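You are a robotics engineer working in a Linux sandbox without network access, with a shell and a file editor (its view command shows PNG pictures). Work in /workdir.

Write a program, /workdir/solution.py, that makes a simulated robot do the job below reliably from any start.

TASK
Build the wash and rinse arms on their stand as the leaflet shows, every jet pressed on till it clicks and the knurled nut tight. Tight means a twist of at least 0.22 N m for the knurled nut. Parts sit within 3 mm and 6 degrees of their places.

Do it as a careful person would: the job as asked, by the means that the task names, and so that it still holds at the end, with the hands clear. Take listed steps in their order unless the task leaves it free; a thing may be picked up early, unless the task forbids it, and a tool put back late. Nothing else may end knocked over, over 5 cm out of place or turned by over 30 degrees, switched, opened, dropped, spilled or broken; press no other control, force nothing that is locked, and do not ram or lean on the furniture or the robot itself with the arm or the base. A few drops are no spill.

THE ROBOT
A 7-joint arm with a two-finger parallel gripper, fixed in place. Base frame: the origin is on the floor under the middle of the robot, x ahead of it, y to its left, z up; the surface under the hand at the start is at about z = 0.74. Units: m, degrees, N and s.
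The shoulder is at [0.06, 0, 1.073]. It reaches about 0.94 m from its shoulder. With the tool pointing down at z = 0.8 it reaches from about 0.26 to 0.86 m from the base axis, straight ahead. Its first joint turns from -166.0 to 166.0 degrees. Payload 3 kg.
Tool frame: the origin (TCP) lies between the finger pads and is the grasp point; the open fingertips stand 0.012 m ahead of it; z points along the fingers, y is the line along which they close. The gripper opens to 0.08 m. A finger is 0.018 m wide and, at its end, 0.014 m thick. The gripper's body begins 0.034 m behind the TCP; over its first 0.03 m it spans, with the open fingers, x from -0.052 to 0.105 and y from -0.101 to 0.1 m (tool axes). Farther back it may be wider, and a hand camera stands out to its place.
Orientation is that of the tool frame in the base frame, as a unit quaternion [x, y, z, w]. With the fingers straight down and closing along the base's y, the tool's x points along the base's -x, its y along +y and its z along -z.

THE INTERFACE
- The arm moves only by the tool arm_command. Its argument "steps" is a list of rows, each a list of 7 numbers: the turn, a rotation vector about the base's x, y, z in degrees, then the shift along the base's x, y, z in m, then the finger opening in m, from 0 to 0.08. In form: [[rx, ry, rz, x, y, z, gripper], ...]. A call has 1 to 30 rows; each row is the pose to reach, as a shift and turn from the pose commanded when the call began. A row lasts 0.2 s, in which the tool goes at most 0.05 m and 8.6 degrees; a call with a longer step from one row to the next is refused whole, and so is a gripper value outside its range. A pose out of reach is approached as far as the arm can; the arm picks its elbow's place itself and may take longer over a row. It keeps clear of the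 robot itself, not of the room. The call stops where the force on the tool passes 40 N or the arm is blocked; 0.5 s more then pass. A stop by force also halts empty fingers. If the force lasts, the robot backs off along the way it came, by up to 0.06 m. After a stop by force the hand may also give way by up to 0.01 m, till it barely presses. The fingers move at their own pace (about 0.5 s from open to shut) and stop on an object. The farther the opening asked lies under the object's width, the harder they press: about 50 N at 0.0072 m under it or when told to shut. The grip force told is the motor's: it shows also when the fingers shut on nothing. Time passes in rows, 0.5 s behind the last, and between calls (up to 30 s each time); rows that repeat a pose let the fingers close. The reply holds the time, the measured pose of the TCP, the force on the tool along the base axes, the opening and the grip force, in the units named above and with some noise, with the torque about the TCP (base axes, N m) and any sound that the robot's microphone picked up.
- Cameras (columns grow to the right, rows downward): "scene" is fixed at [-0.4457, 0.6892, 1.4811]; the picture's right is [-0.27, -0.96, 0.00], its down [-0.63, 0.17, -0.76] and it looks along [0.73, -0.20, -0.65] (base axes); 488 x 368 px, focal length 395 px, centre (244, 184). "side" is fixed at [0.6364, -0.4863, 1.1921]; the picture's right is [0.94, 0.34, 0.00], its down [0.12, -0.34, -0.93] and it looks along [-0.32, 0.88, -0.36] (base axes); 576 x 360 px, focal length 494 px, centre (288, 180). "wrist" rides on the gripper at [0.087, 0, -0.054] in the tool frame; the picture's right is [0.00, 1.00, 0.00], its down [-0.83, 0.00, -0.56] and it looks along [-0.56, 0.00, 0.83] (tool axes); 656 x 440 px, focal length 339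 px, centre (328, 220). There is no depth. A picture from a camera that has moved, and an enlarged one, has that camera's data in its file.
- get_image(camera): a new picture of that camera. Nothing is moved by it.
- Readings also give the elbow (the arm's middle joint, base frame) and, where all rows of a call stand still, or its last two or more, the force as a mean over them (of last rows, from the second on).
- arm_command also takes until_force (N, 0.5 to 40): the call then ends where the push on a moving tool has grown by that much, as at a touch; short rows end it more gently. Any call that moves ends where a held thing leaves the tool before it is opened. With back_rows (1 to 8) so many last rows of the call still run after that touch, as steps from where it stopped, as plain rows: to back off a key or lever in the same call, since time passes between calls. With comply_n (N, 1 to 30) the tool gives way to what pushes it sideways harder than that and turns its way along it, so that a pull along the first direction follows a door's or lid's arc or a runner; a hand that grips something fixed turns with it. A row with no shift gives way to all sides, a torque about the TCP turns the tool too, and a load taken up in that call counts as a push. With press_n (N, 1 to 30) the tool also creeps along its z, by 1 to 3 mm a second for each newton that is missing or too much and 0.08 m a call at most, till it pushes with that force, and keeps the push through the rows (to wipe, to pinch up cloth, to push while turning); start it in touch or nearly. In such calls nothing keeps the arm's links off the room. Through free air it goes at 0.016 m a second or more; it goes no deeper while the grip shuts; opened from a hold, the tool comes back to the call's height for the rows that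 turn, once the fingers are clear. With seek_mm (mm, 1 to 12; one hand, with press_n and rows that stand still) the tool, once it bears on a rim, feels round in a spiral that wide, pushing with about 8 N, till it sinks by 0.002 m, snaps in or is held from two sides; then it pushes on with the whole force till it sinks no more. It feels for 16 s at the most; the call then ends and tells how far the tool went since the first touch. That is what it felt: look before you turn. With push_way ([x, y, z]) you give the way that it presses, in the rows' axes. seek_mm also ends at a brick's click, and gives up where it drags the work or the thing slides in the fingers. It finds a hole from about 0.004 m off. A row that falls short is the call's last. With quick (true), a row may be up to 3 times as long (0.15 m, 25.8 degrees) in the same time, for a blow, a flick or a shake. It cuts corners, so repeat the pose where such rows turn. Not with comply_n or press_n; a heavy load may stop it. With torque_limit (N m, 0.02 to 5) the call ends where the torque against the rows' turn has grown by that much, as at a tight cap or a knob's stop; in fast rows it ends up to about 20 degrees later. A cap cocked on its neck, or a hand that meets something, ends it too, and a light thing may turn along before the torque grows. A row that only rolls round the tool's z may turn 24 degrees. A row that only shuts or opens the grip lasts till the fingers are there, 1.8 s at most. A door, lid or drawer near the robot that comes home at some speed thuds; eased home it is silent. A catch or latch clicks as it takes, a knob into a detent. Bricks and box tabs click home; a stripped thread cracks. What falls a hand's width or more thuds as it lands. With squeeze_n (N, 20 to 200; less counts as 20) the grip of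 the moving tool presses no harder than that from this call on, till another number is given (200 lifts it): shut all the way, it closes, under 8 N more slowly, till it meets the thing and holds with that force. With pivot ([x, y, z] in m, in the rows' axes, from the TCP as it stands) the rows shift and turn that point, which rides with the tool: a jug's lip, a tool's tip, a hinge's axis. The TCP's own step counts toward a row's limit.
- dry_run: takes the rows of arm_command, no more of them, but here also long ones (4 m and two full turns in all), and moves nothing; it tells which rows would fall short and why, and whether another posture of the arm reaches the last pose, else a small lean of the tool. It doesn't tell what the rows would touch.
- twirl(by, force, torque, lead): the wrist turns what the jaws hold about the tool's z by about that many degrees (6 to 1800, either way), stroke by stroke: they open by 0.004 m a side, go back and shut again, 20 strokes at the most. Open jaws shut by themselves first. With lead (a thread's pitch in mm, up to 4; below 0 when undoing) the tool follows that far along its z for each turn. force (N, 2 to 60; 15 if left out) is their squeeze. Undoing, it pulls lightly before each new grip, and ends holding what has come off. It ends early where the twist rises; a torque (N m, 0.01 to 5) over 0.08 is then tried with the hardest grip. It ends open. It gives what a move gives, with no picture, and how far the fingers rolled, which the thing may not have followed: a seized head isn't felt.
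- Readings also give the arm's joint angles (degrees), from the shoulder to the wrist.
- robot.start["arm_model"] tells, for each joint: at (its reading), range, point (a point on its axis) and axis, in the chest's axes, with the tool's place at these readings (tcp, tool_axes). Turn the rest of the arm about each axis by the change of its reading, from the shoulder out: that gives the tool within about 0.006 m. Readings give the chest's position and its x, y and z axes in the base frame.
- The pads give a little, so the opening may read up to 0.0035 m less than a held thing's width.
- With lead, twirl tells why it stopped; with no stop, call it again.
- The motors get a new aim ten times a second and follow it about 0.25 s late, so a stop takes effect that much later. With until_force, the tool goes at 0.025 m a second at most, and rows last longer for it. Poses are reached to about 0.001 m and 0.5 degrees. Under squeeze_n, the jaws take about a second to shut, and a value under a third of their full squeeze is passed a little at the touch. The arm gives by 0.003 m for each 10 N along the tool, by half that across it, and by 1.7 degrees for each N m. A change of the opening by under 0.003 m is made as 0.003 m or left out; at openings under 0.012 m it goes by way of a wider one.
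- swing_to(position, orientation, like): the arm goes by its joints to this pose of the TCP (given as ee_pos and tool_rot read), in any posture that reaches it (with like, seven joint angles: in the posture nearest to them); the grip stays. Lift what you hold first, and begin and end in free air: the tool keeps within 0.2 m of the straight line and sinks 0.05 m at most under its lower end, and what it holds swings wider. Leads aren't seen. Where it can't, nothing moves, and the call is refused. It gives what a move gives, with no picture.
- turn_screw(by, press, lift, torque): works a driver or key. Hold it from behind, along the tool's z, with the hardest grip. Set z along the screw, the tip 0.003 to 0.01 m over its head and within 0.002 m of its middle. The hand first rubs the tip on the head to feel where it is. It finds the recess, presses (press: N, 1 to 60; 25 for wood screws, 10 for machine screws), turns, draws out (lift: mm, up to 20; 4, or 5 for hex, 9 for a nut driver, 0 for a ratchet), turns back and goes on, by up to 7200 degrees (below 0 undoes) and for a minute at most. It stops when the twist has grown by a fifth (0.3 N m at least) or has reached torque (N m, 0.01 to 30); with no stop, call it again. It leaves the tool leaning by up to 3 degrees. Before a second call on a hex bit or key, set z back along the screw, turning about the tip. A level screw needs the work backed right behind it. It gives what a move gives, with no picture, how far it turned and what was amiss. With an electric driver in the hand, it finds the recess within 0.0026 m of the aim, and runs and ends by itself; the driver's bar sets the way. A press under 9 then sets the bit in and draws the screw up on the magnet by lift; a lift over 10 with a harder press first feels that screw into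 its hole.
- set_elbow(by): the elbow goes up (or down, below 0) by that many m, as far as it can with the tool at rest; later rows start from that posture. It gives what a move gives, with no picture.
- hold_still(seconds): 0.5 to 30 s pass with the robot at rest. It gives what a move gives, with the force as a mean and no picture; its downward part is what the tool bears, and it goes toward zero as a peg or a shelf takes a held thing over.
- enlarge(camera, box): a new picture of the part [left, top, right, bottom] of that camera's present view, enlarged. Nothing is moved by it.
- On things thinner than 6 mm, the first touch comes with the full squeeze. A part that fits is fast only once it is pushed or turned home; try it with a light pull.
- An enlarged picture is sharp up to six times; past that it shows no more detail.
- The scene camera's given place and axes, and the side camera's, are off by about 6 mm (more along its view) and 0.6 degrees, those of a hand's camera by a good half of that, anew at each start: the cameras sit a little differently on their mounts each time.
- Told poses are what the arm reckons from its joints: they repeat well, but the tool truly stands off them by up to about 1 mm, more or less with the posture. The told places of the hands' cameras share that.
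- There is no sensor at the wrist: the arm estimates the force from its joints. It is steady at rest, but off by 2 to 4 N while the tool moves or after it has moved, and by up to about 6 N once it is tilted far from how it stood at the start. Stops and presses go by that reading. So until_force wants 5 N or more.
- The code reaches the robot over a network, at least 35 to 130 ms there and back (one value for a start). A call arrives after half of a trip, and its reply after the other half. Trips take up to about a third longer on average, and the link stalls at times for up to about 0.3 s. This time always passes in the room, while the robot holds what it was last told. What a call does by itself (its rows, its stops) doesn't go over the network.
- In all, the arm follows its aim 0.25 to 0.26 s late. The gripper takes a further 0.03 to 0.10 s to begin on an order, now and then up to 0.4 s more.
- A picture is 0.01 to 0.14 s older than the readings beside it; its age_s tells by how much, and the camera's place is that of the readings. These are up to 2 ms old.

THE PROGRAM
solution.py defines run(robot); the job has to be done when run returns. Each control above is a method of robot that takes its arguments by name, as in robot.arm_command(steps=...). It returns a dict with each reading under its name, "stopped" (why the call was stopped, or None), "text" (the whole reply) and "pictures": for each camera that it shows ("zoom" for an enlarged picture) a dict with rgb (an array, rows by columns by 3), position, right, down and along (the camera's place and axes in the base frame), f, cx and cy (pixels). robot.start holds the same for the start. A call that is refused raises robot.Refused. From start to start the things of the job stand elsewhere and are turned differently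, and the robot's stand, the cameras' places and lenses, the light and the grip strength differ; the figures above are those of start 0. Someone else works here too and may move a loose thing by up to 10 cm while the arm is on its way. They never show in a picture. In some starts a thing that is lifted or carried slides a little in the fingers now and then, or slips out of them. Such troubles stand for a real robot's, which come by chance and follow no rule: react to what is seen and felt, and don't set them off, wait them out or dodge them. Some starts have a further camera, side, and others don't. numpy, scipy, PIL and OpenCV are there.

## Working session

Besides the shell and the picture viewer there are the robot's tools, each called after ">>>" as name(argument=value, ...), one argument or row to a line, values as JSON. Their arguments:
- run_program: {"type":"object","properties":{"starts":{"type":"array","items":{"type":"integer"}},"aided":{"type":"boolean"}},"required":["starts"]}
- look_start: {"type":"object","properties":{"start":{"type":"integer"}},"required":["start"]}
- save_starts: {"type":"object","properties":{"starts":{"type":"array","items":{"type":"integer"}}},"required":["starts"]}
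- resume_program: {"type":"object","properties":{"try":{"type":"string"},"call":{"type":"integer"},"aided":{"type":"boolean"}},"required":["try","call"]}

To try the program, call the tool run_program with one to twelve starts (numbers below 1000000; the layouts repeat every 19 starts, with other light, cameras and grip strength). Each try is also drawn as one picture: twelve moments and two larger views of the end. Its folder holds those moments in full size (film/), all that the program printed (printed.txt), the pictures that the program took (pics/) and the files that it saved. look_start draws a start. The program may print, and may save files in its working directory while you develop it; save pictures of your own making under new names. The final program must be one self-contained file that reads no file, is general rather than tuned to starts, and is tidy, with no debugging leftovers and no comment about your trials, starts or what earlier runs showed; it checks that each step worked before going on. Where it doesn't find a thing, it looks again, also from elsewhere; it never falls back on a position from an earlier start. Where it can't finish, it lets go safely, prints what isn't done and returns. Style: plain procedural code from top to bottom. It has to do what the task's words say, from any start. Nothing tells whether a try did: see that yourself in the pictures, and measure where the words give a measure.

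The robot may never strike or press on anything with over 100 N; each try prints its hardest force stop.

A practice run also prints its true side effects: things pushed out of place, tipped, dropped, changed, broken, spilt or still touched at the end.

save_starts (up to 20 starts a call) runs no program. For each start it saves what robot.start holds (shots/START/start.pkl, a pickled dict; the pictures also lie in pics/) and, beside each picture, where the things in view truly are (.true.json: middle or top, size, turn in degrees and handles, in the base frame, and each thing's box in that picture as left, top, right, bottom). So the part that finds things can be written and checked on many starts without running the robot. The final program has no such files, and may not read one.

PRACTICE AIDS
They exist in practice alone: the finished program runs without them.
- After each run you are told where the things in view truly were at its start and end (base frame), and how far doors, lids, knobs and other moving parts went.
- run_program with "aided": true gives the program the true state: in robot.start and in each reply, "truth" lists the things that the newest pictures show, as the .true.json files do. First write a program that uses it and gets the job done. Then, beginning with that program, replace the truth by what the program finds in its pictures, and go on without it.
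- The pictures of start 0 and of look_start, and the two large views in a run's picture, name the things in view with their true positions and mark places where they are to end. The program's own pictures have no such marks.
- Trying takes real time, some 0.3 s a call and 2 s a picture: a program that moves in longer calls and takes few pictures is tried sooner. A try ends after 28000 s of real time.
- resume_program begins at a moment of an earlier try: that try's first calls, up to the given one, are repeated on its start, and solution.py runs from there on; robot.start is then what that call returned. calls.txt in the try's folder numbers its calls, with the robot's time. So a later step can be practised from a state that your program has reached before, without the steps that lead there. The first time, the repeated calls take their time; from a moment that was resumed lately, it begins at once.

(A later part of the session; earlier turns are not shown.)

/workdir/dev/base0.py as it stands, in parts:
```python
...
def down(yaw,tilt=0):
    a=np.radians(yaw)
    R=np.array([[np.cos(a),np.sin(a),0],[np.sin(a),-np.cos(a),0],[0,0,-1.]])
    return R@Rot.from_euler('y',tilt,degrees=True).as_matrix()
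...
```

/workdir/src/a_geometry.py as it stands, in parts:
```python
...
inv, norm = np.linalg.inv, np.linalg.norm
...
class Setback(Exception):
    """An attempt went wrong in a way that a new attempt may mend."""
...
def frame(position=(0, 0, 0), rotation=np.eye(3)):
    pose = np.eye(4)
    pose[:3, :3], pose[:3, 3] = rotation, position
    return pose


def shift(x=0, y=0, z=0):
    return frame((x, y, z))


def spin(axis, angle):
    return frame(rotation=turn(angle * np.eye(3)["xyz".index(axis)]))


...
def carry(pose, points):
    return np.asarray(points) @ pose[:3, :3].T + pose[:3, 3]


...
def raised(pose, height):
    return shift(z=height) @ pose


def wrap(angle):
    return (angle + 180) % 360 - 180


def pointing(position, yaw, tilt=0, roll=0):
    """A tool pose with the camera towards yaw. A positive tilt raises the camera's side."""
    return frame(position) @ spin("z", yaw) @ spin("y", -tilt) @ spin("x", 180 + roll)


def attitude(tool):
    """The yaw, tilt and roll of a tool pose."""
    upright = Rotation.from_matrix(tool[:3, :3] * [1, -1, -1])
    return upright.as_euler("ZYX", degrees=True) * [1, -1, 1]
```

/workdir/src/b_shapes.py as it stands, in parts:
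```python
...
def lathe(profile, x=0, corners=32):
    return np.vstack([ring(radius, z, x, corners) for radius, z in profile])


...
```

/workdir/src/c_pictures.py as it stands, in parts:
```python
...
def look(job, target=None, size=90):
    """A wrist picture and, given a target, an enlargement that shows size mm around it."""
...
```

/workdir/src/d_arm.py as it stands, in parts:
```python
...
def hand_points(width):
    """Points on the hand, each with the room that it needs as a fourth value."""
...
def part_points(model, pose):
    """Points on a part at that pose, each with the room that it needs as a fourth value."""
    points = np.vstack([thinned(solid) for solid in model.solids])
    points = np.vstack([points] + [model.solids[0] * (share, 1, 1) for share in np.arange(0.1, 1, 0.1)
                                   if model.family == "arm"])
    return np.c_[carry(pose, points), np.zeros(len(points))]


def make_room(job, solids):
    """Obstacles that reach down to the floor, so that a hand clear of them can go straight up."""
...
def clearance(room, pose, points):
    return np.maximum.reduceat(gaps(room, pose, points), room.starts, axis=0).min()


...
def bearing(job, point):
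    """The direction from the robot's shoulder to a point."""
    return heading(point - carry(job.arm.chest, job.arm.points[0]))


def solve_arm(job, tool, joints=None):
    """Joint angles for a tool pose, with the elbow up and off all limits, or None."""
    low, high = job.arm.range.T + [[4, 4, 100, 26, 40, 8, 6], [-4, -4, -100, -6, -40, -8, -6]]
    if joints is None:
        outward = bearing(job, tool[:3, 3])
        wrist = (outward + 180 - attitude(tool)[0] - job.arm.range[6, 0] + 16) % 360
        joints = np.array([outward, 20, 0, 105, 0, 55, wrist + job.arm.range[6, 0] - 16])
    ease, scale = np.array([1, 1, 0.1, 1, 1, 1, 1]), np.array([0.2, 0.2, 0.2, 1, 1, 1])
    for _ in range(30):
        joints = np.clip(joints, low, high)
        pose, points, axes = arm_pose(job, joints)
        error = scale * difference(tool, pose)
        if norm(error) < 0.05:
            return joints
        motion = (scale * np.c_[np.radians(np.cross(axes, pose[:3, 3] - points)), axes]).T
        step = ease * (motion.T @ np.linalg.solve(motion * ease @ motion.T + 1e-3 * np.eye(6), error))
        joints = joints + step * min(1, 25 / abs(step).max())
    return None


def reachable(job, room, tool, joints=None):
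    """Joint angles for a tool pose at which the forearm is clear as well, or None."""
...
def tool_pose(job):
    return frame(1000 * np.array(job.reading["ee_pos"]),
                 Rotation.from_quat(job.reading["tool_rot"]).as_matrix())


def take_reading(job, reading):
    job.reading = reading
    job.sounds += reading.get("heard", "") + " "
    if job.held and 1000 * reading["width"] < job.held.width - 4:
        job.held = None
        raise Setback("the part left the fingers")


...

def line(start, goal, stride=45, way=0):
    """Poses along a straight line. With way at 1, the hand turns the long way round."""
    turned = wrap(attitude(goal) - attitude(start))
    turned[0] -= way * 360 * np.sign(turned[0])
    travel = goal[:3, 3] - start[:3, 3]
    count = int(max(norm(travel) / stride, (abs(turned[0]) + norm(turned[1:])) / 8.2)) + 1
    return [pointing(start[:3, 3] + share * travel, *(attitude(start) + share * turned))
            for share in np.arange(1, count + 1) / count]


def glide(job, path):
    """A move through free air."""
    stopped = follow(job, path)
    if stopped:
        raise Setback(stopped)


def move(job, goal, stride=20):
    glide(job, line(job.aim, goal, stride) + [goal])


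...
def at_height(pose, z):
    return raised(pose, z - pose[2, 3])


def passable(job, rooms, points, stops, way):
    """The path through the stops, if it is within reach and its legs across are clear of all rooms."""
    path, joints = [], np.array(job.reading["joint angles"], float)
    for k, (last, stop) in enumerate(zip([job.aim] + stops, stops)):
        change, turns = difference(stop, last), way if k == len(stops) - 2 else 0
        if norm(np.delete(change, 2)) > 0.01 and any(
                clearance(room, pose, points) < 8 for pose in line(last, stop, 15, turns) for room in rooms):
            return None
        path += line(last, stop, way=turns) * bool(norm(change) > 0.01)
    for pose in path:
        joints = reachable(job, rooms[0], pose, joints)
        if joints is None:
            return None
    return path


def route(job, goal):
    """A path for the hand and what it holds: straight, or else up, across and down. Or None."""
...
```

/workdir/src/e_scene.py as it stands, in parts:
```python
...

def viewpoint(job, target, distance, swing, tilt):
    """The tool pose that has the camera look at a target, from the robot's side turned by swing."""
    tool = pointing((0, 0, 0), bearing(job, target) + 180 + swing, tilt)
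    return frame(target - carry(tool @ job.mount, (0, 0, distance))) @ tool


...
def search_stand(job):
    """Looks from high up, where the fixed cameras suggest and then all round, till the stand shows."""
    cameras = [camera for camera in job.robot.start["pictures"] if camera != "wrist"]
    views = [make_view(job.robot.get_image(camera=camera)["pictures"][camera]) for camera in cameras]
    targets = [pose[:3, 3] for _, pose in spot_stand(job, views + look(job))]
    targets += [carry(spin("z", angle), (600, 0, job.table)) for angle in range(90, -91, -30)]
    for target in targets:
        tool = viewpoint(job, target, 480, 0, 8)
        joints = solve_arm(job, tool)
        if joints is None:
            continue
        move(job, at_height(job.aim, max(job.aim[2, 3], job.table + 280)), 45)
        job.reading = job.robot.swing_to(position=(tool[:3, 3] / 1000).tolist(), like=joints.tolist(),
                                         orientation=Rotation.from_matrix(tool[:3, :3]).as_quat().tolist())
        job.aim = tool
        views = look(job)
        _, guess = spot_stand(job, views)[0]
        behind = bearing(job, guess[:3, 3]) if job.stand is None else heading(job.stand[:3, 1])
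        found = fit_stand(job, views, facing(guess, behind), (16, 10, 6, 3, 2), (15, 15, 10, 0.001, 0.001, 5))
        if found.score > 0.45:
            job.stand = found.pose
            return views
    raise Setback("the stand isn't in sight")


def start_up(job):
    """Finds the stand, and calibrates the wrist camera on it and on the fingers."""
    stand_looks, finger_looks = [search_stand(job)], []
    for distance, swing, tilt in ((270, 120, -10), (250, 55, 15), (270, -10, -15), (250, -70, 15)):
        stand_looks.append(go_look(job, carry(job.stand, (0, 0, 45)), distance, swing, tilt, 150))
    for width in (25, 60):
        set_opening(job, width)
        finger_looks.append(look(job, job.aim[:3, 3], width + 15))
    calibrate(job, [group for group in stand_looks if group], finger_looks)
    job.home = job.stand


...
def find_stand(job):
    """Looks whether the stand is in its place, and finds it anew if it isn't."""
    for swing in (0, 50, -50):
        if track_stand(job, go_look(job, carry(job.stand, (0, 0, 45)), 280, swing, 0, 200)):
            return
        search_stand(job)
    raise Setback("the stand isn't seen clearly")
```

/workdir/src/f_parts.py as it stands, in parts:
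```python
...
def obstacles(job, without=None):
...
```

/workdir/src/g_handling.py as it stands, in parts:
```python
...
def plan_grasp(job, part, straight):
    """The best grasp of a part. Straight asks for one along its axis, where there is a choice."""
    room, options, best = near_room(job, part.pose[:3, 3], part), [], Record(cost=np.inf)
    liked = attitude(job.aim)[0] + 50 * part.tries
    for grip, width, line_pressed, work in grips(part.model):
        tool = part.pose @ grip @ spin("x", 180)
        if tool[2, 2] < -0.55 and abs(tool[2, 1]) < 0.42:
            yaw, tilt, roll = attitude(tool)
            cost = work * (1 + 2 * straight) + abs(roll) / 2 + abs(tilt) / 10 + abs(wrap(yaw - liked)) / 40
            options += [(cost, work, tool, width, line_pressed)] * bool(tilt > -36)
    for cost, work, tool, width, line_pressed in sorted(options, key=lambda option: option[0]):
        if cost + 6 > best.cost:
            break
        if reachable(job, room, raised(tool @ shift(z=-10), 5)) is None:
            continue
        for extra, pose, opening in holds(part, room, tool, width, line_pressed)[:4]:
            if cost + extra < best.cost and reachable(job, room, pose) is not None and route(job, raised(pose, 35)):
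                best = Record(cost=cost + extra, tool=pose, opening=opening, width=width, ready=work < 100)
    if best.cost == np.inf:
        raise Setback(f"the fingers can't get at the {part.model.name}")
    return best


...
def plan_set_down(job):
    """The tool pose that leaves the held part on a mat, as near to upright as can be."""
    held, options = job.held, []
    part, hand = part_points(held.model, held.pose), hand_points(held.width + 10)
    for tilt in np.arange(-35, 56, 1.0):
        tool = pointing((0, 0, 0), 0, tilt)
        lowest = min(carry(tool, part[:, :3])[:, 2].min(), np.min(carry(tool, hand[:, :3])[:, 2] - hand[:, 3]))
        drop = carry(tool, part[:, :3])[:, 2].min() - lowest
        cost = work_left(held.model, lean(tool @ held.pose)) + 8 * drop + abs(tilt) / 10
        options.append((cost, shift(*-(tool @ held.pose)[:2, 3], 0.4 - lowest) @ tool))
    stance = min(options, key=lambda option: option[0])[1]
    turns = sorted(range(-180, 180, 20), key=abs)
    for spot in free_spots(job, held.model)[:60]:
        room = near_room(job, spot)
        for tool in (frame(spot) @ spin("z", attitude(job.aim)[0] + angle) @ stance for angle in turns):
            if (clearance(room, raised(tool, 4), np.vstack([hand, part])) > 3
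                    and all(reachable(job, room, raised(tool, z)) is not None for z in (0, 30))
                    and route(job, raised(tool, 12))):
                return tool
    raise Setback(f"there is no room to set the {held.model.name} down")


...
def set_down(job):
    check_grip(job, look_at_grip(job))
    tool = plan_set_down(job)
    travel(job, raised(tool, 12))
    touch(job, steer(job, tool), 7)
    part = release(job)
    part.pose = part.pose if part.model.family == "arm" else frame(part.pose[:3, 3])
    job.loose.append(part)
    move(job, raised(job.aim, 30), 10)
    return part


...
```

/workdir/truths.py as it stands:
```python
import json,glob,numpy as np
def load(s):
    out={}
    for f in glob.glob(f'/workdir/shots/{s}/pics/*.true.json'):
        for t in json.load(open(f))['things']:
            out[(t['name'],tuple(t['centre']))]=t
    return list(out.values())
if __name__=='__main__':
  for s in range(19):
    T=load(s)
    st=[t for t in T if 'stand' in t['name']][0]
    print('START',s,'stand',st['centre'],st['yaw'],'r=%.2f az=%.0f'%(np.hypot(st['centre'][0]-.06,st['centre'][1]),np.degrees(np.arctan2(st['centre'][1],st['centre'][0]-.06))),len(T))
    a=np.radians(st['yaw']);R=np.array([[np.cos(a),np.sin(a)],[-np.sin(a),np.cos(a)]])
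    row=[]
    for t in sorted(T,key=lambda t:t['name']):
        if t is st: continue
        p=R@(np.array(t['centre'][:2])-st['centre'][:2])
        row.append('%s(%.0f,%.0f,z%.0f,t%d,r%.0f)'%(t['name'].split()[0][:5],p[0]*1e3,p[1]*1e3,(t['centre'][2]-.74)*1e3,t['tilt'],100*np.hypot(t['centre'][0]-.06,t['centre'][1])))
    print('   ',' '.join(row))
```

View /workdir/runs/017_start13/d003_seated.jpg

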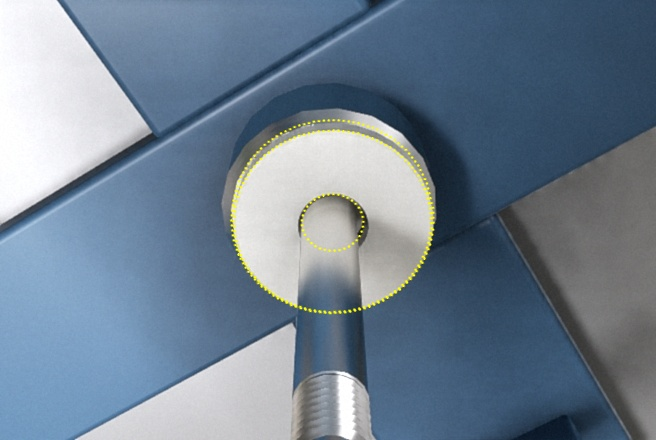

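```bash
cd /workdir && cut -c1-170 runs/017_start10/log.txt | head -100; python3 -c "
import pickle
s=pickle.load(open('shots/13/start.pkl','rb')); print(s['arm_model']['range'], s['joint angles'])"
```

```text
  6     3 stand found [464.2 476.4 743.5] 0.66
 24    21 cal [464.4 480.7 740.3] -48.1 [-0.8 -0.3  3.3 -0.4 -0.3  0.2]
 42    43 survey lon(-337,-15|0.63) sho(353,28|0.69) red(-394,48|0.24) red(-286,136|0.18) blu(294,48|0.27) blu(354,-132|0.24) blu(416,-24|0.24) blu(308,-144|0.18) nut(182
 42    43 STEP 1 washer [ 0.   0.  32.5]
 49    58  match washer 2 False 0.80+0.80 [-219.6  114.6   18.4] lean 1 
 49    58  grasp cost 8 [-53.5  -0.3   0.6] [-0.  0.  6.] open 52 True cpu 0.2
 57    68  picked sc 0.78 [-0.1 -0.2  0.1  0.1  0.3  0. ] w 34.2
 60    71  grip 0.83/0.82 [-0.1 -0.2  0.  -0.2  0.8  0. ] d001
 62    71  seat True 0.77 [-0.5 -0.4  0.2 -0.  -0.   0. ] d002
 64    74  threaded at [ 0. -0.] yaw [-128.1   -0.5    0.3]
 65    77  release z75.4 [0.6, -1.4, 1.9]
 70    82  seated 0.66 [-0.8 -0.2  0.9  0.7 -2.3 -0. ] d003
 70    82 STEP 2 long arm [ 0.  0. 43.]
 76    89  match long arm 2 False 0.59+0.59 [-336.7  -15.1   16.3] lean 1 
 76    89  grasp cost 6 [-136.1   -0.1   -0.7] [39.8  0.   7.5] open 47 True cpu 0.0
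 84   100  picked sc 0.62 [-0.2  0.2  0.1  0.  -0.1  0.1] w 31.9
 87   104  grip 0.79/0.79 [ 0.2 -0.1  0.   0.4  0.  -0. ] d004
 89   104  seat True 0.71 [ 0.4 -1.1  0.1  0.  -0.  -0.4] d005
 91   108  threaded at [-0. -0.] yaw [-48.8   0.2  -0.5]
 92   112  release z50.8 [0.6, -1.4, -2.5]
101   124  seated 0.52 [ 0.1 -0.6  0.2  1.1 -1.  -0.1] d006
101   124 STEP 3 black jet [47.   0.  17.5]
107   134  match black jet 2 False 0.82+0.25 [-190.6  -41.    17.5] lean 0 
107   134  grasp cost 3 [-62.4   0.    0.2] [0.  0.  4.4] open 34 True cpu 0.1
115   144  picked sc 0.74 [ 0.1 -0.1 -0.1 -0.2 -0.1  0. ] w 17.1
118   147  grip 0.79/0.80 [-0.1  0.1  0.2 -0.1 -0.1 -0. ] d007
120   147  seat True 0.81 0.50 [ 0.6  0.2 -0.4  0.  -0.  -0.5] d008
122   151  threaded at [-0.  0.] yaw [-48.7  -0.2   1.7]
123   151    < arm_command heard=None stopped in row 11: the force on the tool changed by as much as was ask z66.2 [0.1, -1.5, 1.0] 
123   154  release z66.2 [0.1, -1.5, 1.0]
129   160    < arm_command heard=snap stopped in row 13: the force on the tool changed by as much as was ask z82.5 [0.4, -1.9, 1.1] 
133   168  seated 0.77 [ 0.5  0.7  0.4 -0.8  1.   0. ] d009
133   168 STEP 4 black jet [80.   0.  17.5]
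139   176  match black jet 2 False 0.85+0.25 [-230.9   14.9   17.3] lean 0 
139   176  grasp cost 3 [-53.1  -0.1  -0.1] [0.  0.  4.4] open 34 True cpu 0.1
147   185  picked sc 0.76 [ 0.1 -0.1 -0.1 -0.1 -0.2  0. ] w 16.2
150   188  grip 0.76/0.77 [-0.1 -0.  -0.2 -0.   0.4  0. ] d010
152   188  seat True 0.75 0.39 [ 1.3  0.8 -0.7 -0.   0.   0.2] d011
154   192  threaded at [0. 0.] yaw [-48.3  -0.6   1.3]
155   192    < arm_command heard=None stopped in row 11: the force on the tool changed by as much as was ask z66.2 [0.2, -1.2, 1.2] 
155   195  release z66.2 [0.2, -1.2, 1.2]
161   201    < arm_command heard=None stopped in row 14: the force on the tool changed by as much as was ask z83.7 [-0.3, -2.7, 3.2] 
166   208    < arm_command heard=snap stopped in row 18: the force on the tool changed by as much as was ask z82.3 [-0.8, -3.1, 4.3] 
171   219  seated 0.77 [ 0.3 -0.2  0.1 -0.7  0.7  0.1] d012
171   219 STEP 5 black jet [113.    0.   17.5]
177   226  match black jet 2 False 0.85+0.25 [-226.9  -89.1   17.3] lean 0 
177   226  grasp cost 3 [-47.8  -0.2  -0. ] [0.  0.  4.5] open 34 True cpu 0.1
185   235  picked sc 0.77 [ 0.  -0.  -0.1 -0.1 -0.1 -0. ] w 17.1
188   239  grip 0.81/0.81 [-0.1  0.1 -0.2 -0.   0.5  0. ] d013
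190   239  seat True 0.68 0.49 [ 0.6  0.1 -0.3  0.  -0.   0.3] d014
192   242  threaded at [0. 0.] yaw [-47.8  -0.7   1.4]
193   242    < arm_command heard=None stopped in row 10: the force on the tool changed by as much as was ask z65.5 [-1.3, -0.9, 1.9] 
193   245  release z65.5 [-1.3, -0.9, 1.9]
199   251    < arm_command heard=None stopped in row 15: the force on the tool changed by as much as was ask z83.3 [0.3, -1.2, 1.4] 
204   258    < arm_command heard=snap stopped in row 17: the force on the tool changed by as much as was ask z82.4 [-1.6, -1.0, 3.9] 
209   268  seated 0.78 [-0.4 -0.3  0.3 -0.7  0.7 -0. ] d015
209   268 STEP 6 black jet [-47.    0.   17.5]
215   276  match black jet 2 False 0.83+0.24 [-230.6 -150.4   17.3] lean 0 
215   276  grasp cost 3 [-45.9  -0.1  -0.1] [ 0.  -0.   4.5] open 34 True cpu 0.1
223   285  picked sc 0.80 [ 0.2 -0.2 -0.1 -0.  -0.1  0. ] w 16.8
223   285 SETBACK the black jet can't be put on as it is held
227   292  grip 0.85/0.86 [-0.4 -0.  -0.2  0.   0.5 -0. ] d016
227   292  set down [-230.8 -142.3   22.3] [-45.9  -1.   -0. ] lean 0 cpu 0.0
229   295  release z22.0 [0.3, -0.6, 1.1]
249   336 survey sho(354,26|0.60) red(-392,48|0.21) red(-286,136|0.18) blu(418,-24|0.30) blu(308,-144|0.30) blu(354,-132|0.26) blu(294,48|0.23) nut(184,-8|0.16) bla(-232,
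249   336 STEP 6 black jet [-47.    0.   17.5]
258   350  seated None d017
262   356 SETBACK no black jet lies where one was seen
274   430 stand found [464.8 480.9 740.3] 0.59
295   456 survey sho(351,27|0.63) red(-394,46|0.19) red(-286,134|0.15) blu(294,46|0.21) blu(354,-132|0.20) blu(416,-24|0.17) blu(308,-144|0.16) nut(182,-6|0.17) bla(-232,
295   456 STEP 6 black jet [-47.    0.   17.5]
304   470  seated None d018
308   476 SETBACK no black jet lies where one was seen
320   550 stand found [457.6 475.6 743.9] 0.54
332   559 stand found [458.6 475.4 740.7] 0.46
341   566 stand found [458.2 474.5 740.1] 0.46
341   566 SETBACK the stand isn't seen clearly
359   588 survey sho(352,36|0.72) red(-395,53|0.26) red(-287,144|0.20) blu(293,56|0.30) blu(308,-136|0.26) blu(416,-16|0.26) blu(354,-124|0.25) nut(183,-0|0.16) bla(-232,
359   588 STEP 6 black jet [-47.    0.   17.5]
368   601  seated None d019
375   613  match black jet 2 False 0.22+0.03 [207.9  92.2  24.6] lean 155 d020
375   613  match black jet 2 True 0.22+0.03 [207.9  92.2  24.6] lean 155 d021
378   620  match black jet 3 False 0.16+0.00 [208.9  89.2  28.9] lean 134 d022
378   620  match black jet 3 True 0.23+0.07 [202.7  91.7  20.4] lean 164 d023
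382   633  match black jet 4 False 0.17+0.01 [207.3  90.9  25.2] lean 150 d024
382   633  match black jet 4 True 0.17+0.01 [207.3  90.9  25.2] lean 150 d025
382   633 SETBACK no black jet lies where one was seen
403   665 survey sho(352,35|0.67) red(-394,55|0.28) red(-288,144|0.23) blu(294,56|0.31) blu(308,-136|0.27) blu(416,-16|0.26) blu(354,-124|0.26) nut(184,2|0.17) bla(-232,-
403   665 STEP 6 black jet [-47.    0.   17.5]
412   678  seated None d026
419   688  match black jet 2 False 0.85+0.26 [-231.  -134.2   17.5] lean 0 
419   688  grasp cost 3 [-144.9   -0.     0. ] [-0.   0.   4.5] open 34 True cpu 0.1
427   700  picked sc 0.79 [-0.3 -0.2 -0.1 -0.1  0.1  0. ] w 17.1
430   704  grip 0.76/0.76 [-0.4 -0.  -0.1 -0.   0.1  0. ] d027
432   704  seat False 0.19 0.34 [0. 0. 0. 0. 0. 0.] d028
438   713  grip 0.75/0.76 [ 0.1 -0.1  0.  -0.  -0.1  0. ] d029
440   713  seat False 0.18 0.34 [0. 0. 0. 0. 0. 0.] d030
446   722  grip 0.74/0.75 [-0.   0.2 -0.1 -0.   0.1  0. ] d031
448   722  seat False 0.13 0.34 [0. 0. 0. 0. 0. 0.] d032
454   731  grip 0.76/0.76 [-0.  -0.1  0.1 -0.  -0.1  0. ] d033
[[-164.0, 164.0], [-99.0, 99.0], [-164.0, 164.0], [6.0, 174.0], [-164.0, 164.0], [-33.0, 179.0], [-209.0, 119.0]] [52.6, -10.4, 39.5, 129.3, 7.8, 58.9, 87.5]
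```

```bash
cd /workdir && sed -n 240,280p runs/017_start10/calls.txt | cut -c1-260; ls runs/017_start10/pics | sed -n 1,10p; cat runs/017_start10/pics/$(ls runs/017_start10/pics | grep json | sed -n 100p)
```

```text
240 310.9 s arm_command
241 310.9 s get_image
242 313.7 s arm_command
243 313.8 s get_image
244 317.4 s arm_command
245 317.5 s get_image
246 333.9 s arm_command
247 333.9 s get_image
248 335.7 s arm_command
249 335.8 s get_image
250 343.1 s arm_command
251 343.1 s get_image
252 343.2 s enlarge
253 346.4 s arm_command
254 346.4 s get_image
255 346.7 s enlarge
256 350.1 s arm_command
257 350.1 s get_image
258 350.2 s enlarge
259 355.1 s arm_command
260 356.1 s arm_command
261 356.1 s get_image
262 356.2 s enlarge
263 388.3 s arm_command
264 389.3 s arm_command
265 390.4 s arm_command
266 420.5 s get_image
267 420.6 s get_image
268 420.6 s get_image
269 422.7 s arm_command
270 427.0 s swing_to
271 427.1 s get_image
272 428.3 s arm_command
273 429.5 s swing_to
274 429.6 s get_image
275 432.8 s arm_command
276 432.8 s get_image
277 432.9 s enlarge
278 436.4 s arm_command
279 436.4 s get_image
280 438.6 s arm_command
000_scene.json
000_scene.png
000_side.json
000_side.png
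000_wrist.json
000_wrist.png
001_scene.json
001_scene.png
002_side.json
002_side.png
{"position": [0.3624, 0.3567, 1.0191], "right": [-0.763, 0.6464, -0.0005], "down": [0.5349, 0.6319, 0.5608], "along": [0.3628, 0.4276, -0.828], "f": 615.5, "cx": 327.8, "cy": 217.5, "age_s": 0.049}
```

```bash
cd /workdir && grep -n -v -e "picked" -e " grip " -e "threaded" -e "release" runs/017_start3/log.txt | cut -c1-170 | sed -n 28,70p; cat dev/lib.py dev/g1.py
```

```text
44:187   271  seated None d012
45:194   281  match black jet 2 False 0.82+0.24 [-261.    24.8   17.7] lean 0 
46:194   281  grasp cost 3 [ 0.7  0.  -0. ] [-0.   0.   4.5] open 34 True cpu 0.1
49:207   295  seat True 0.82 0.52 [-0.1  0.   0.3 -0.   0.  -0.2] d014
51:210   299    < arm_command heard=None stopped in row 10: the force on the tool changed by as much as was ask z65.8 [-0.4, 0.6, 0.5] 
53:216   308    < arm_command heard=snap stopped in row 13: the force on the tool changed by as much as was ask z82.7 [-0.8, 0.3, 2.2] 
54:221   317  seated 0.77 [ 0.4  0.4 -0.2 -1.3  1.5  0. ] d015
55:221   317 STEP 5 black jet [113.    0.   17.5]
56:227   325  match black jet 2 False 0.73+0.21 [-222.4  -92.7   17.9] lean 0 
57:227   325  grasp cost 3 [-40.3   0.4   0.1] [0.  0.  4.4] open 34 True cpu 0.1
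60:240   337  seat True 0.64 0.55 [ 0.5  0.3 -0.1  0.  -0.   0.4] d017
62:243   341    < arm_command heard=snap stopped in row 9: the force on the tool changed by as much as was aske z65.4 [-1.2, -0.8, 1.2] 
64:249   351  seated 0.80 [-0.2  0.2 -0.4 -1.4  1.3  0. ] d018
65:249   351 STEP 6 black jet [-47.    0.   17.5]
66:255   359  match black jet 2 False 0.80+0.24 [-264.9  -48.8   17.8] lean 0 
67:255   359  grasp cost 4 [-9.7 -0.   0.1] [0.  0.  4.5] open 34 True cpu 0.2
69:263   369 SETBACK the black jet can't be put on as it is held
71:267   375  set down [-256.4  -14.9   22.6] [-9.7 -0.  -0. ] lean 1 cpu 0.0
73:292   415 survey sho(347,-3|0.55) red(-308,146|0.17) red(-290,202|0.16) blu(188,-196|0.14) blu(262,-162|0.13) blu(398,10|0.12) blu(158,-134|0.09) nut(264,-112|0.21) bl
74:292   415 STEP 6 black jet [-47.    0.   17.5]
75:301   429  seated None d020
76:308   440  match black jet 2 False 0.85+0.26 [-267.1  -82.9   17.9] lean 0 
77:308   440  grasp cost 3 [ 4.3 -0.3 -0. ] [0.  0.  4.5] open 34 True cpu 0.2
78:312   445 SETBACK the black jet has been moved
79:332   477 survey sho(344,-4|0.60) red(-308,145|0.19) red(-290,201|0.14) blu(158,-137|0.23) blu(188,-197|0.22) blu(262,-163|0.22) blu(398,9|0.16) nut(262,-113|0.20) bla
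80:332   477 STEP 6 black jet [-47.    0.   17.5]
81:341   491  seated None d021
82:348   501  match black jet 2 False 0.80+0.21 [-319.9 -132.6   18.5] lean 0 
83:348   501  grasp cost 3 [57.8  0.1 -0. ] [0.  0.  4.5] open 34 True cpu 0.1
85:356   512 SETBACK the black jet can't be put on as it is held
87:360   519  set down [-317.1 -132.1   22.9] [57.8 -0.  -0. ] lean 0 cpu 0.1
89:384   556 survey sho(345,-3|0.58) red(-308,146|0.23) red(-290,202|0.21) blu(158,-137|0.29) blu(262,-161|0.28) blu(400,9|0.23) blu(188,-197|0.21) nut(262,-113|0.14) bla
90:384   556 STEP 6 black jet [-47.    0.   17.5]
91:393   570  seated None d023
92:400   580  match black jet 2 False 0.80+0.23 [-255.2  -12.5   18. ] lean 0 
93:400   580  grasp cost 3 [88.1 -0.  -0.1] [ 0.  -0.   4.4] open 34 True cpu 0.2
95:409   594 SETBACK the black jet can't be put on as it is held
97:413   601  set down [-257.1  -12.2   22.2] [88.1 -0.   0. ] lean 0 cpu 0.1
99:438   638 survey sho(344,-3|0.58) red(-308,144|0.17) red(-290,202|0.15) blu(262,-162|0.17) blu(188,-196|0.16) blu(398,10|0.11) blu(158,-134|0.11) nut(264,-112|0.21) bl
100:438   638 STEP 6 black jet [-47.    0.   17.5]
101:447   653  seated None d025
102:454   664  match black jet 2 False 0.85+0.26 [-322.8  -19.9   17.9] lean 0 
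103:454   664  grasp cost 4 [-174.8    0.2   -0. ] [ 0.  -0.   4.4] open 34 True cpu 10.9
import glob,pickle,sys,time,json
sys.path.insert(0,'/workdir')
for _f in sorted(glob.glob('/workdir/src/[a-y]*.py')):
    exec(compile(open(_f).read(),_f,'exec'),globals())
import truths
from types import SimpleNamespace
np.set_printoptions(suppress=True,precision=2,linewidth=200)
STARTS=[0,1,3,4,6,7,8,9,12,14,16,18]
def load_survey(s):
    log=pickle.load(open(f'/workdir/runs/012_start{s}/survey.pkl','rb'))
    job=SimpleNamespace(arm=log['arm'],table=740.0,told_error=np.zeros(6),mount=log['mount'],told_mount=log['mount'])
    return job,log
def flat(groups): return [v for g in groups for v in g]
def draw(view,items,scale=1,others=()):
    im=cv2.resize(view.rgb[:,:,::-1].copy(),None,fx=scale,fy=scale,interpolation=cv2.INTER_CUBIC)
    for k,(m,p) in enumerate(items):
        P,N=outline(m,p,view,4/scale,others)
        for u in project(view,P)*scale:
            cv2.circle(im,(int(u[0]*8-4),int(u[1]*8-4)),5,[(0,255,255),(255,0,255),(0,255,0),(255,255,0)][k%4],-1,cv2.LINE_AA,3)
    return im
def sheet(path,ims,cols):
    h=max(i.shape[0] for i in ims);w=max(i.shape[1] for i in ims)
    g=[]
    for i in ims:
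        c=np.zeros((h,w,3),np.uint8);c[:i.shape[0],:i.shape[1]]=i if i.ndim==3 else i[...,None];g.append(c)
    while len(g)%cols: g.append(np.zeros_like(g[0]))
    cv2.imwrite(path,np.vstack([np.hstack(g[k:k+cols]) for k in range(0,len(g),cols)]))
def load_cal(s): return pickle.load(open(f'/workdir/tmp/cal{s}.pkl','rb'))
def start_views(s):
    st=pickle.load(open(f'/workdir/shots/{s}/start.pkl','rb'))
    return {k:make_view(p) for k,p in st['pictures'].items()}
def tune(build,D,cases,steps,reaches,slack,verbose=True):
    """cases: list of [pose,views]; coordinate search on the mean fit score"""
    D=dict(D)
    def ev(D,keep=False):
        m=build(**D); t=0
        for c in cases:
            f=fit(m,c[0],c[1],reaches,slack); t+=f.score
            if keep: c[0]=f.pose
        return t/len(cases)
    for scale in (1,.5):
        for k,st in steps.items():
            xs=D[k]+st*scale*np.arange(-2,3); ys=np.array([ev({**D,k:x}) for x in xs])
            i=ys.argmax(); D[k]=float(xs[i])
            if 0<i<4: D[k]+=float(st*scale*.5*(ys[i-1]-ys[i+1])/(ys[i-1]-2*ys[i]+ys[i+1]))
            ev(D,True)
            if verbose: print(k,round(D[k],2),ys.round(3))
    return D
MODELS={m.name:m for m in (WASHER,BUSH,NUT,BLACK_JET,RED_JET,BLUE_JET,LONG_ARM,SHORT_ARM)}
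def load_close(s,run='013'):
    log=pickle.load(open(f'/workdir/runs/{run}_start{s}/close.pkl','rb'))
    job=Record(**log['job'],built=[],barren=[],loose=[]); job.furniture=list(zip((LEAFLET,MAT,MAT),log['furniture']))
    return job,log
from lib import *
for s in eval(sys.argv[1]):
    job,log=load_close(s); job.stand=raised(job.stand,.5); job.table+=.5; job.furniture=[(m,raised(p,.5)) for m,p in job.furniture]
    job.arm=log['job']['arm']; job.held=None; job.opening=50
    job.loose=[Record(model=MODELS[n],pose=p,exact=MODELS[n].family=='arm',tries=0) for n,p,sc,L in log['parts']]
    job.aim=viewpoint(job,job.stand[:3,3],300,0,0); job.reading={'joint angles':solve_arm(job,job.aim)}
    row=[]
    for part,(n,p,sc,L) in zip(list(job.loose),log['parts']):
        L=[g for g in L if g][:2]
        f,lead=match_part(job,part,L,n=='bush'); part.pose=f.pose; part.exact=True
        t0=time.time()
        try:
            g=plan_grasp(job,part,False); txt='%s l%.0f c%.0f %s %s o%.0f'%(n[:5],lean(f.pose),g.cost,attitude(g.tool)[1:].round(),(inv(g.tool)@part.pose)[[0,2],3].round(),g.opening)
            job.held=Record(model=part.model,pose=inv(g.tool)@part.pose,width=g.width)
            if not g.ready:
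                T=plan_set_down(job); txt+=' ->t%.0f l%.0f'%(attitude(T)[1],lean(T@job.held.pose))
            job.held=None
        except Setback as e: txt=n+' '+str(e)
        if g.cost>12 or "can" in txt or time.time()-t0>1: row.append(txt+' %.1fs'%(time.time()-t0))
        job.loose.remove(part)
    print(s,'\n  '+'\n  '.join(' | '.join(row[k:k+3]) for k in range(0,len(row),3)))
```

```bash
cd /workdir && cat > solution.py <<'E'
def run(robot):
    s=robot.start
    print(list(s.keys()))
    r=robot.hold_still(seconds=0.5)
    print(r['joint angles'], r['ee_pos'], r['tool_rot'])
E
```

```text
(no output)
```

>>> resume_program(
  try="017_start10",
  call=260,
)

```text
start 10: the program ran to its end; ended at 357 s after 1 calls; force stops 0; side effects: none; picture: runs/018_start10/film.png
truly, at the start (base frame, m): spray arm stand middle [0.464, 0.48, 0.792], turned -48.0 degrees; thrust washer middle [0.402, 0.72, 0.758], turned -46.0 degrees; long wash arm middle [0.228, 0.721, 0.76], turned 44.0 degrees; spacer bush middle [0.665, 0.381, 0.759], turned -44.0 degrees; short rinse arm middle [0.719, 0.237, 0.758], turned 48.0 degrees; thrust washer middle [0.714, 0.412, 0.758], turned -42.0 degrees; black wash jet middle [0.153, 0.717, 0.749], turned -137.0 degrees; black wash jet middle [0.198, 0.552, 0.757], turned 125.0 degrees; black wash jet middle [0.246, 0.59, 0.757], turned 179.0 degrees; black wash jet middle [0.306, 0.595, 0.757], turned -150.0 degrees; black wash jet middle [0.321, 0.662, 0.757], turned -123.0 degrees; black wash jet middle [0.192, 0.76, 0.749], turned -128.0 degrees; red drive jet middle [0.236, 0.808, 0.749], turned -180.0 degrees; red drive jet middle [0.372, 0.785, 0.757], turned 128.0 degrees; blue rinse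 jet middle [0.603, 0.127, 0.756], turned 101.0 degrees; blue rinse jet middle [0.562, 0.156, 0.756], turned -23.0 degrees
truly, at the end (base frame, m): spray arm stand middle [0.464, 0.48, 0.792], turned -48.0 degrees; thrust washer middle [0.464, 0.481, 0.772], turned -121.0 degrees; long wash arm middle [0.465, 0.48, 0.787], turned 132.0 degrees; spacer bush middle [0.665, 0.381, 0.759], turned -44.0 degrees; short rinse arm middle [0.719, 0.237, 0.758], turned 48.0 degrees; thrust washer middle [0.714, 0.412, 0.758], turned -42.0 degrees; black wash jet middle [0.153, 0.717, 0.749], turned -137.0 degrees; black wash jet middle [0.204, 0.557, 0.757], turned 125.0 degrees; black wash jet middle [0.541, 0.397, 0.8], turned -180.0 degrees; black wash jet middle [0.496, 0.446, 0.801], turned -137.0 degrees; black wash jet middle [0.518, 0.421, 0.8], turned -121.0 degrees; black wash jet middle [0.192, 0.76, 0.749], turned -128.0 degrees; red drive jet middle [0.236, 0.808, 0.749], turned -180.0 degrees; red drive jet middle [0.372, 0.785, 0.757], turned 128.0 degrees; blue rinse jet middle [0.603, 0.127, 0.756], turned 101.0 degrees; blue rinse jet middle [0.562, 0.156, 0.756], turned -23.0 degrees
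['stopped', 'text', 'time_s', 'ee_pos', 'tool_rot', 'wrist_force', 'mean force', 'wrist_torque', 'width', 'grip_force', 'joint angles', 'elbow', "joints allow a turn about the tool's z of", 'chest position', 'chest axes', 'pictures', 'arm_model']
[-61.4, -60.6, 131.2, 82.8, 46.2, 49.9, 16.7] [0.1704, 0.7341, 0.843] [-0.372, 0.924, 0.033, 0.081]
```

```bash
cd /workdir && python3 - <<'E'
import re
p='src/d_arm.py'; s=open(p).read()
s=s.replace('''    """Joint angles for a tool pose, with the elbow up and off all limits, or None."""
    low, high = job.arm.range.T + [[4, 4, 100, 26, 40, 8, 6], [-4, -4, -100, -6, -40, -8, -6]]
    if joints is None:
        outward = bearing(job, tool[:3, 3])
        wrist = (outward + 180 - attitude(tool)[0] - job.arm.range[6, 0] + 16) % 360
        joints = np.array([outward, 20, 0, 105, 0, 55, wrist + job.arm.range[6, 0] - 16])
''','''    """Joint angles for a tool pose, near those given or else with the elbow up. Or None."""
    low, high = job.arm.range.T + [[4, 4, 134, 26, 40, 8, 12], [-4, -4, -134, -6, -40, -8, -12]]
    if joints is None:
        outward, middle = bearing(job, tool[:3, 3]), job.arm.range[6].mean()
        joints = [outward, 20, 0, 105, 0, 55, middle + wrap(outward + 180 - attitude(tool)[0] - middle)]
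    else:
        low, high = np.minimum(low, joints - 3), np.maximum(high, joints + 3)
''')
s=s.replace('''def line(start, goal, stride=45, way=0):
    """Poses along a straight line. With way at 1, the hand turns the long way round."""
    turned = wrap(attitude(goal) - attitude(start))
    turned[0] -= way * 360 * np.sign(turned[0])
    travel = goal[:3, 3] - start[:3, 3]
    count = int(max(norm(travel) / stride, (abs(turned[0]) + norm(turned[1:])) / 8.2)) + 1
    return [pointing(start[:3, 3] + share * travel, *(attitude(start) + share * turned))
''','''def line(start, goal, stride=45):
    """Poses along a straight line."""
    turned, way = wrap(attitude(goal) - attitude(start)), goal[:3, 3] - start[:3, 3]
    count = int(max(norm(way) / stride, (abs(turned[0]) + norm(turned[1:])) / 8.2)) + 1
    return [pointing(start[:3, 3] + share * way, *(attitude(start) + share * turned))
''')
i=s.index('def passable(')
s=s[:i]+'''def route(job, start, goal, joints=None):
    """A path for the hand and what it holds: straight, or else up, across and down. Or None."""
    canopy = carry(job.stand, lathe([(210, 0), (210, 106)], corners=12))
    rooms = make_room(job, obstacles(job)), make_room(job, [canopy])
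    points = hand_points(job.opening)
    if job.held:
        points = np.vstack([hand_points(job.held.width), part_points(job.held.model, job.held.pose)])
    heights = np.arange(min(start[2, 3], goal[2, 3]), job.table + 360, 20)
    for z in np.r_[0, heights]:
        first, last = (at_height(end, max(z, end[2, 3])) for end in (start, goal))
        if all(clearance(room, pose, points) > 8 for pose in line(last, first, 15) + [last] for room in rooms):
            break
    else:
        return None
    path = sum((line(*leg) for leg in ((start, first), (first, last), (last, goal))
                if not np.allclose(*leg)), [])
    for pose in path:
        joints = reachable(job, rooms[0], pose, joints)
        if joints is None:
            return None
    return path + [goal] * 2


def aloft(job, tool):
    """A like pose high over the near side of the table, where the arm may swing freely."""
    shoulder = carry(job.arm.chest, job.arm.points[0])
    position = carry(shift(*shoulder[:2], job.table + 340) @ spin("z", bearing(job, tool[:3, 3])), (430, 0, 0))
    return frame(position, tool[:3, :3])


def accessible(job, goal):
    return solve_arm(job, goal) is not None and route(job, aloft(job, goal), goal) is not None


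def swing(job, tool):
    """Goes to a pose by the joints, into the posture with the elbow up."""
    reading = job.robot.swing_to(position=(tool[:3, 3] / 1000).tolist(), like=solve_arm(job, tool).tolist(),
                                 orientation=Rotation.from_matrix(tool[:3, :3]).as_quat().tolist())
    job.aim = tool
    take_reading(job, reading)
    if reading["stopped"]:
        job.aim = tool_pose(job)
        raise Setback(reading["stopped"])


def travel(job, goal):
    """Takes the hand to a pose by a free way. Tells whether there was one.

    If the arm is twisted, or the wrist can't turn the short way round, it goes by a swing aloft.
    """
    joints, wanted = np.array(job.reading["joint angles"], float), solve_arm(job, goal)
    if wanted is None:
        return False
    turned = wrap(attitude(goal)[0] - attitude(job.aim)[0] - bearing(job, goal[:3, 3]) + bearing(job, job.aim[:3, 3]))
    plain = abs(joints[2]) < 60 and job.arm.range[6, 0] < joints[6] - turned < job.arm.range[6, 1]
    path = route(job, job.aim, goal, joints) if plain else None
    if path is None:
        away, path = route(job, job.aim, aloft(job, job.aim), joints), route(job, aloft(job, goal), goal)
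        if away is None or path is None or solve_arm(job, aloft(job, goal)) is None:
            return False
        glide(job, away)
        swing(job, aloft(job, goal))
    glide(job, path)
    return True
'''
open(p,'w').write(s)

p='src/e_scene.py'; s=open(p).read()
a=s.index('        tool = viewpoint(job, target, 480, 0, 8)'); b=s.index('        views = look(job)\n        _, guess')
s=s[:a]+'''        tool = viewpoint(job, target, 480, 0, 8)
        if solve_arm(job, tool) is None:
            continue
        move(job, at_height(job.aim, max(job.aim[2, 3], job.table + 150)), 45)
        move(job, aloft(job, job.aim), 45)
        swing(job, tool)
'''+s[b:]
s=s.replace('def viewpoint(job, target, distance, swing, tilt):','def viewpoint(job, target, distance, side, tilt):').replace('turned by swing."""','turned by side."""').replace('+ 180 + swing, tilt)','+ 180 + side, tilt)')
s=s.replace('for distance, swing, tilt in','for distance, side, tilt in').replace('distance, swing, tilt, 150','distance, side, tilt, 150').replace('for swing in (0, 50, -50)','for side in (0, 50, -50)').replace('280, swing, 0','280, side, 0')
open(p,'w').write(s)
for p in ('src/f_parts.py','src/h_assembly.py'):
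    s=open(p).read(); s=s.replace('swings','sides').replace('swing','side'); open(p,'w').write(s)
p='src/g_handling.py'; s=open(p).read()
s=s.replace('route(job, raised(pose, 35))','accessible(job, raised(pose, 35))').replace('route(job, raised(tool, 12))','accessible(job, raised(tool, 12))')
s=s.replace('''    travel(job, raised(tool, 12))
''','''    if not travel(job, raised(tool, 12)):
        raise Setback(f"there is no free way to set the {job.held.model.name} down")
''')
open(p,'w').write(s)
E
grep -n "swing" src/*.py
```

```text
src/d_arm.py:200:    """A like pose high over the near side of the table, where the arm may swing freely."""
src/d_arm.py:210:def swing(job, tool):
src/d_arm.py:212:    reading = job.robot.swing_to(position=(tool[:3, 3] / 1000).tolist(), like=solve_arm(job, tool).tolist(),
src/d_arm.py:224:    If the arm is twisted, or the wrist can't turn the short way round, it goes by a swing aloft.
src/d_arm.py:237:        swing(job, aloft(job, goal))
src/e_scene.py:106:        swing(job, tool)
```

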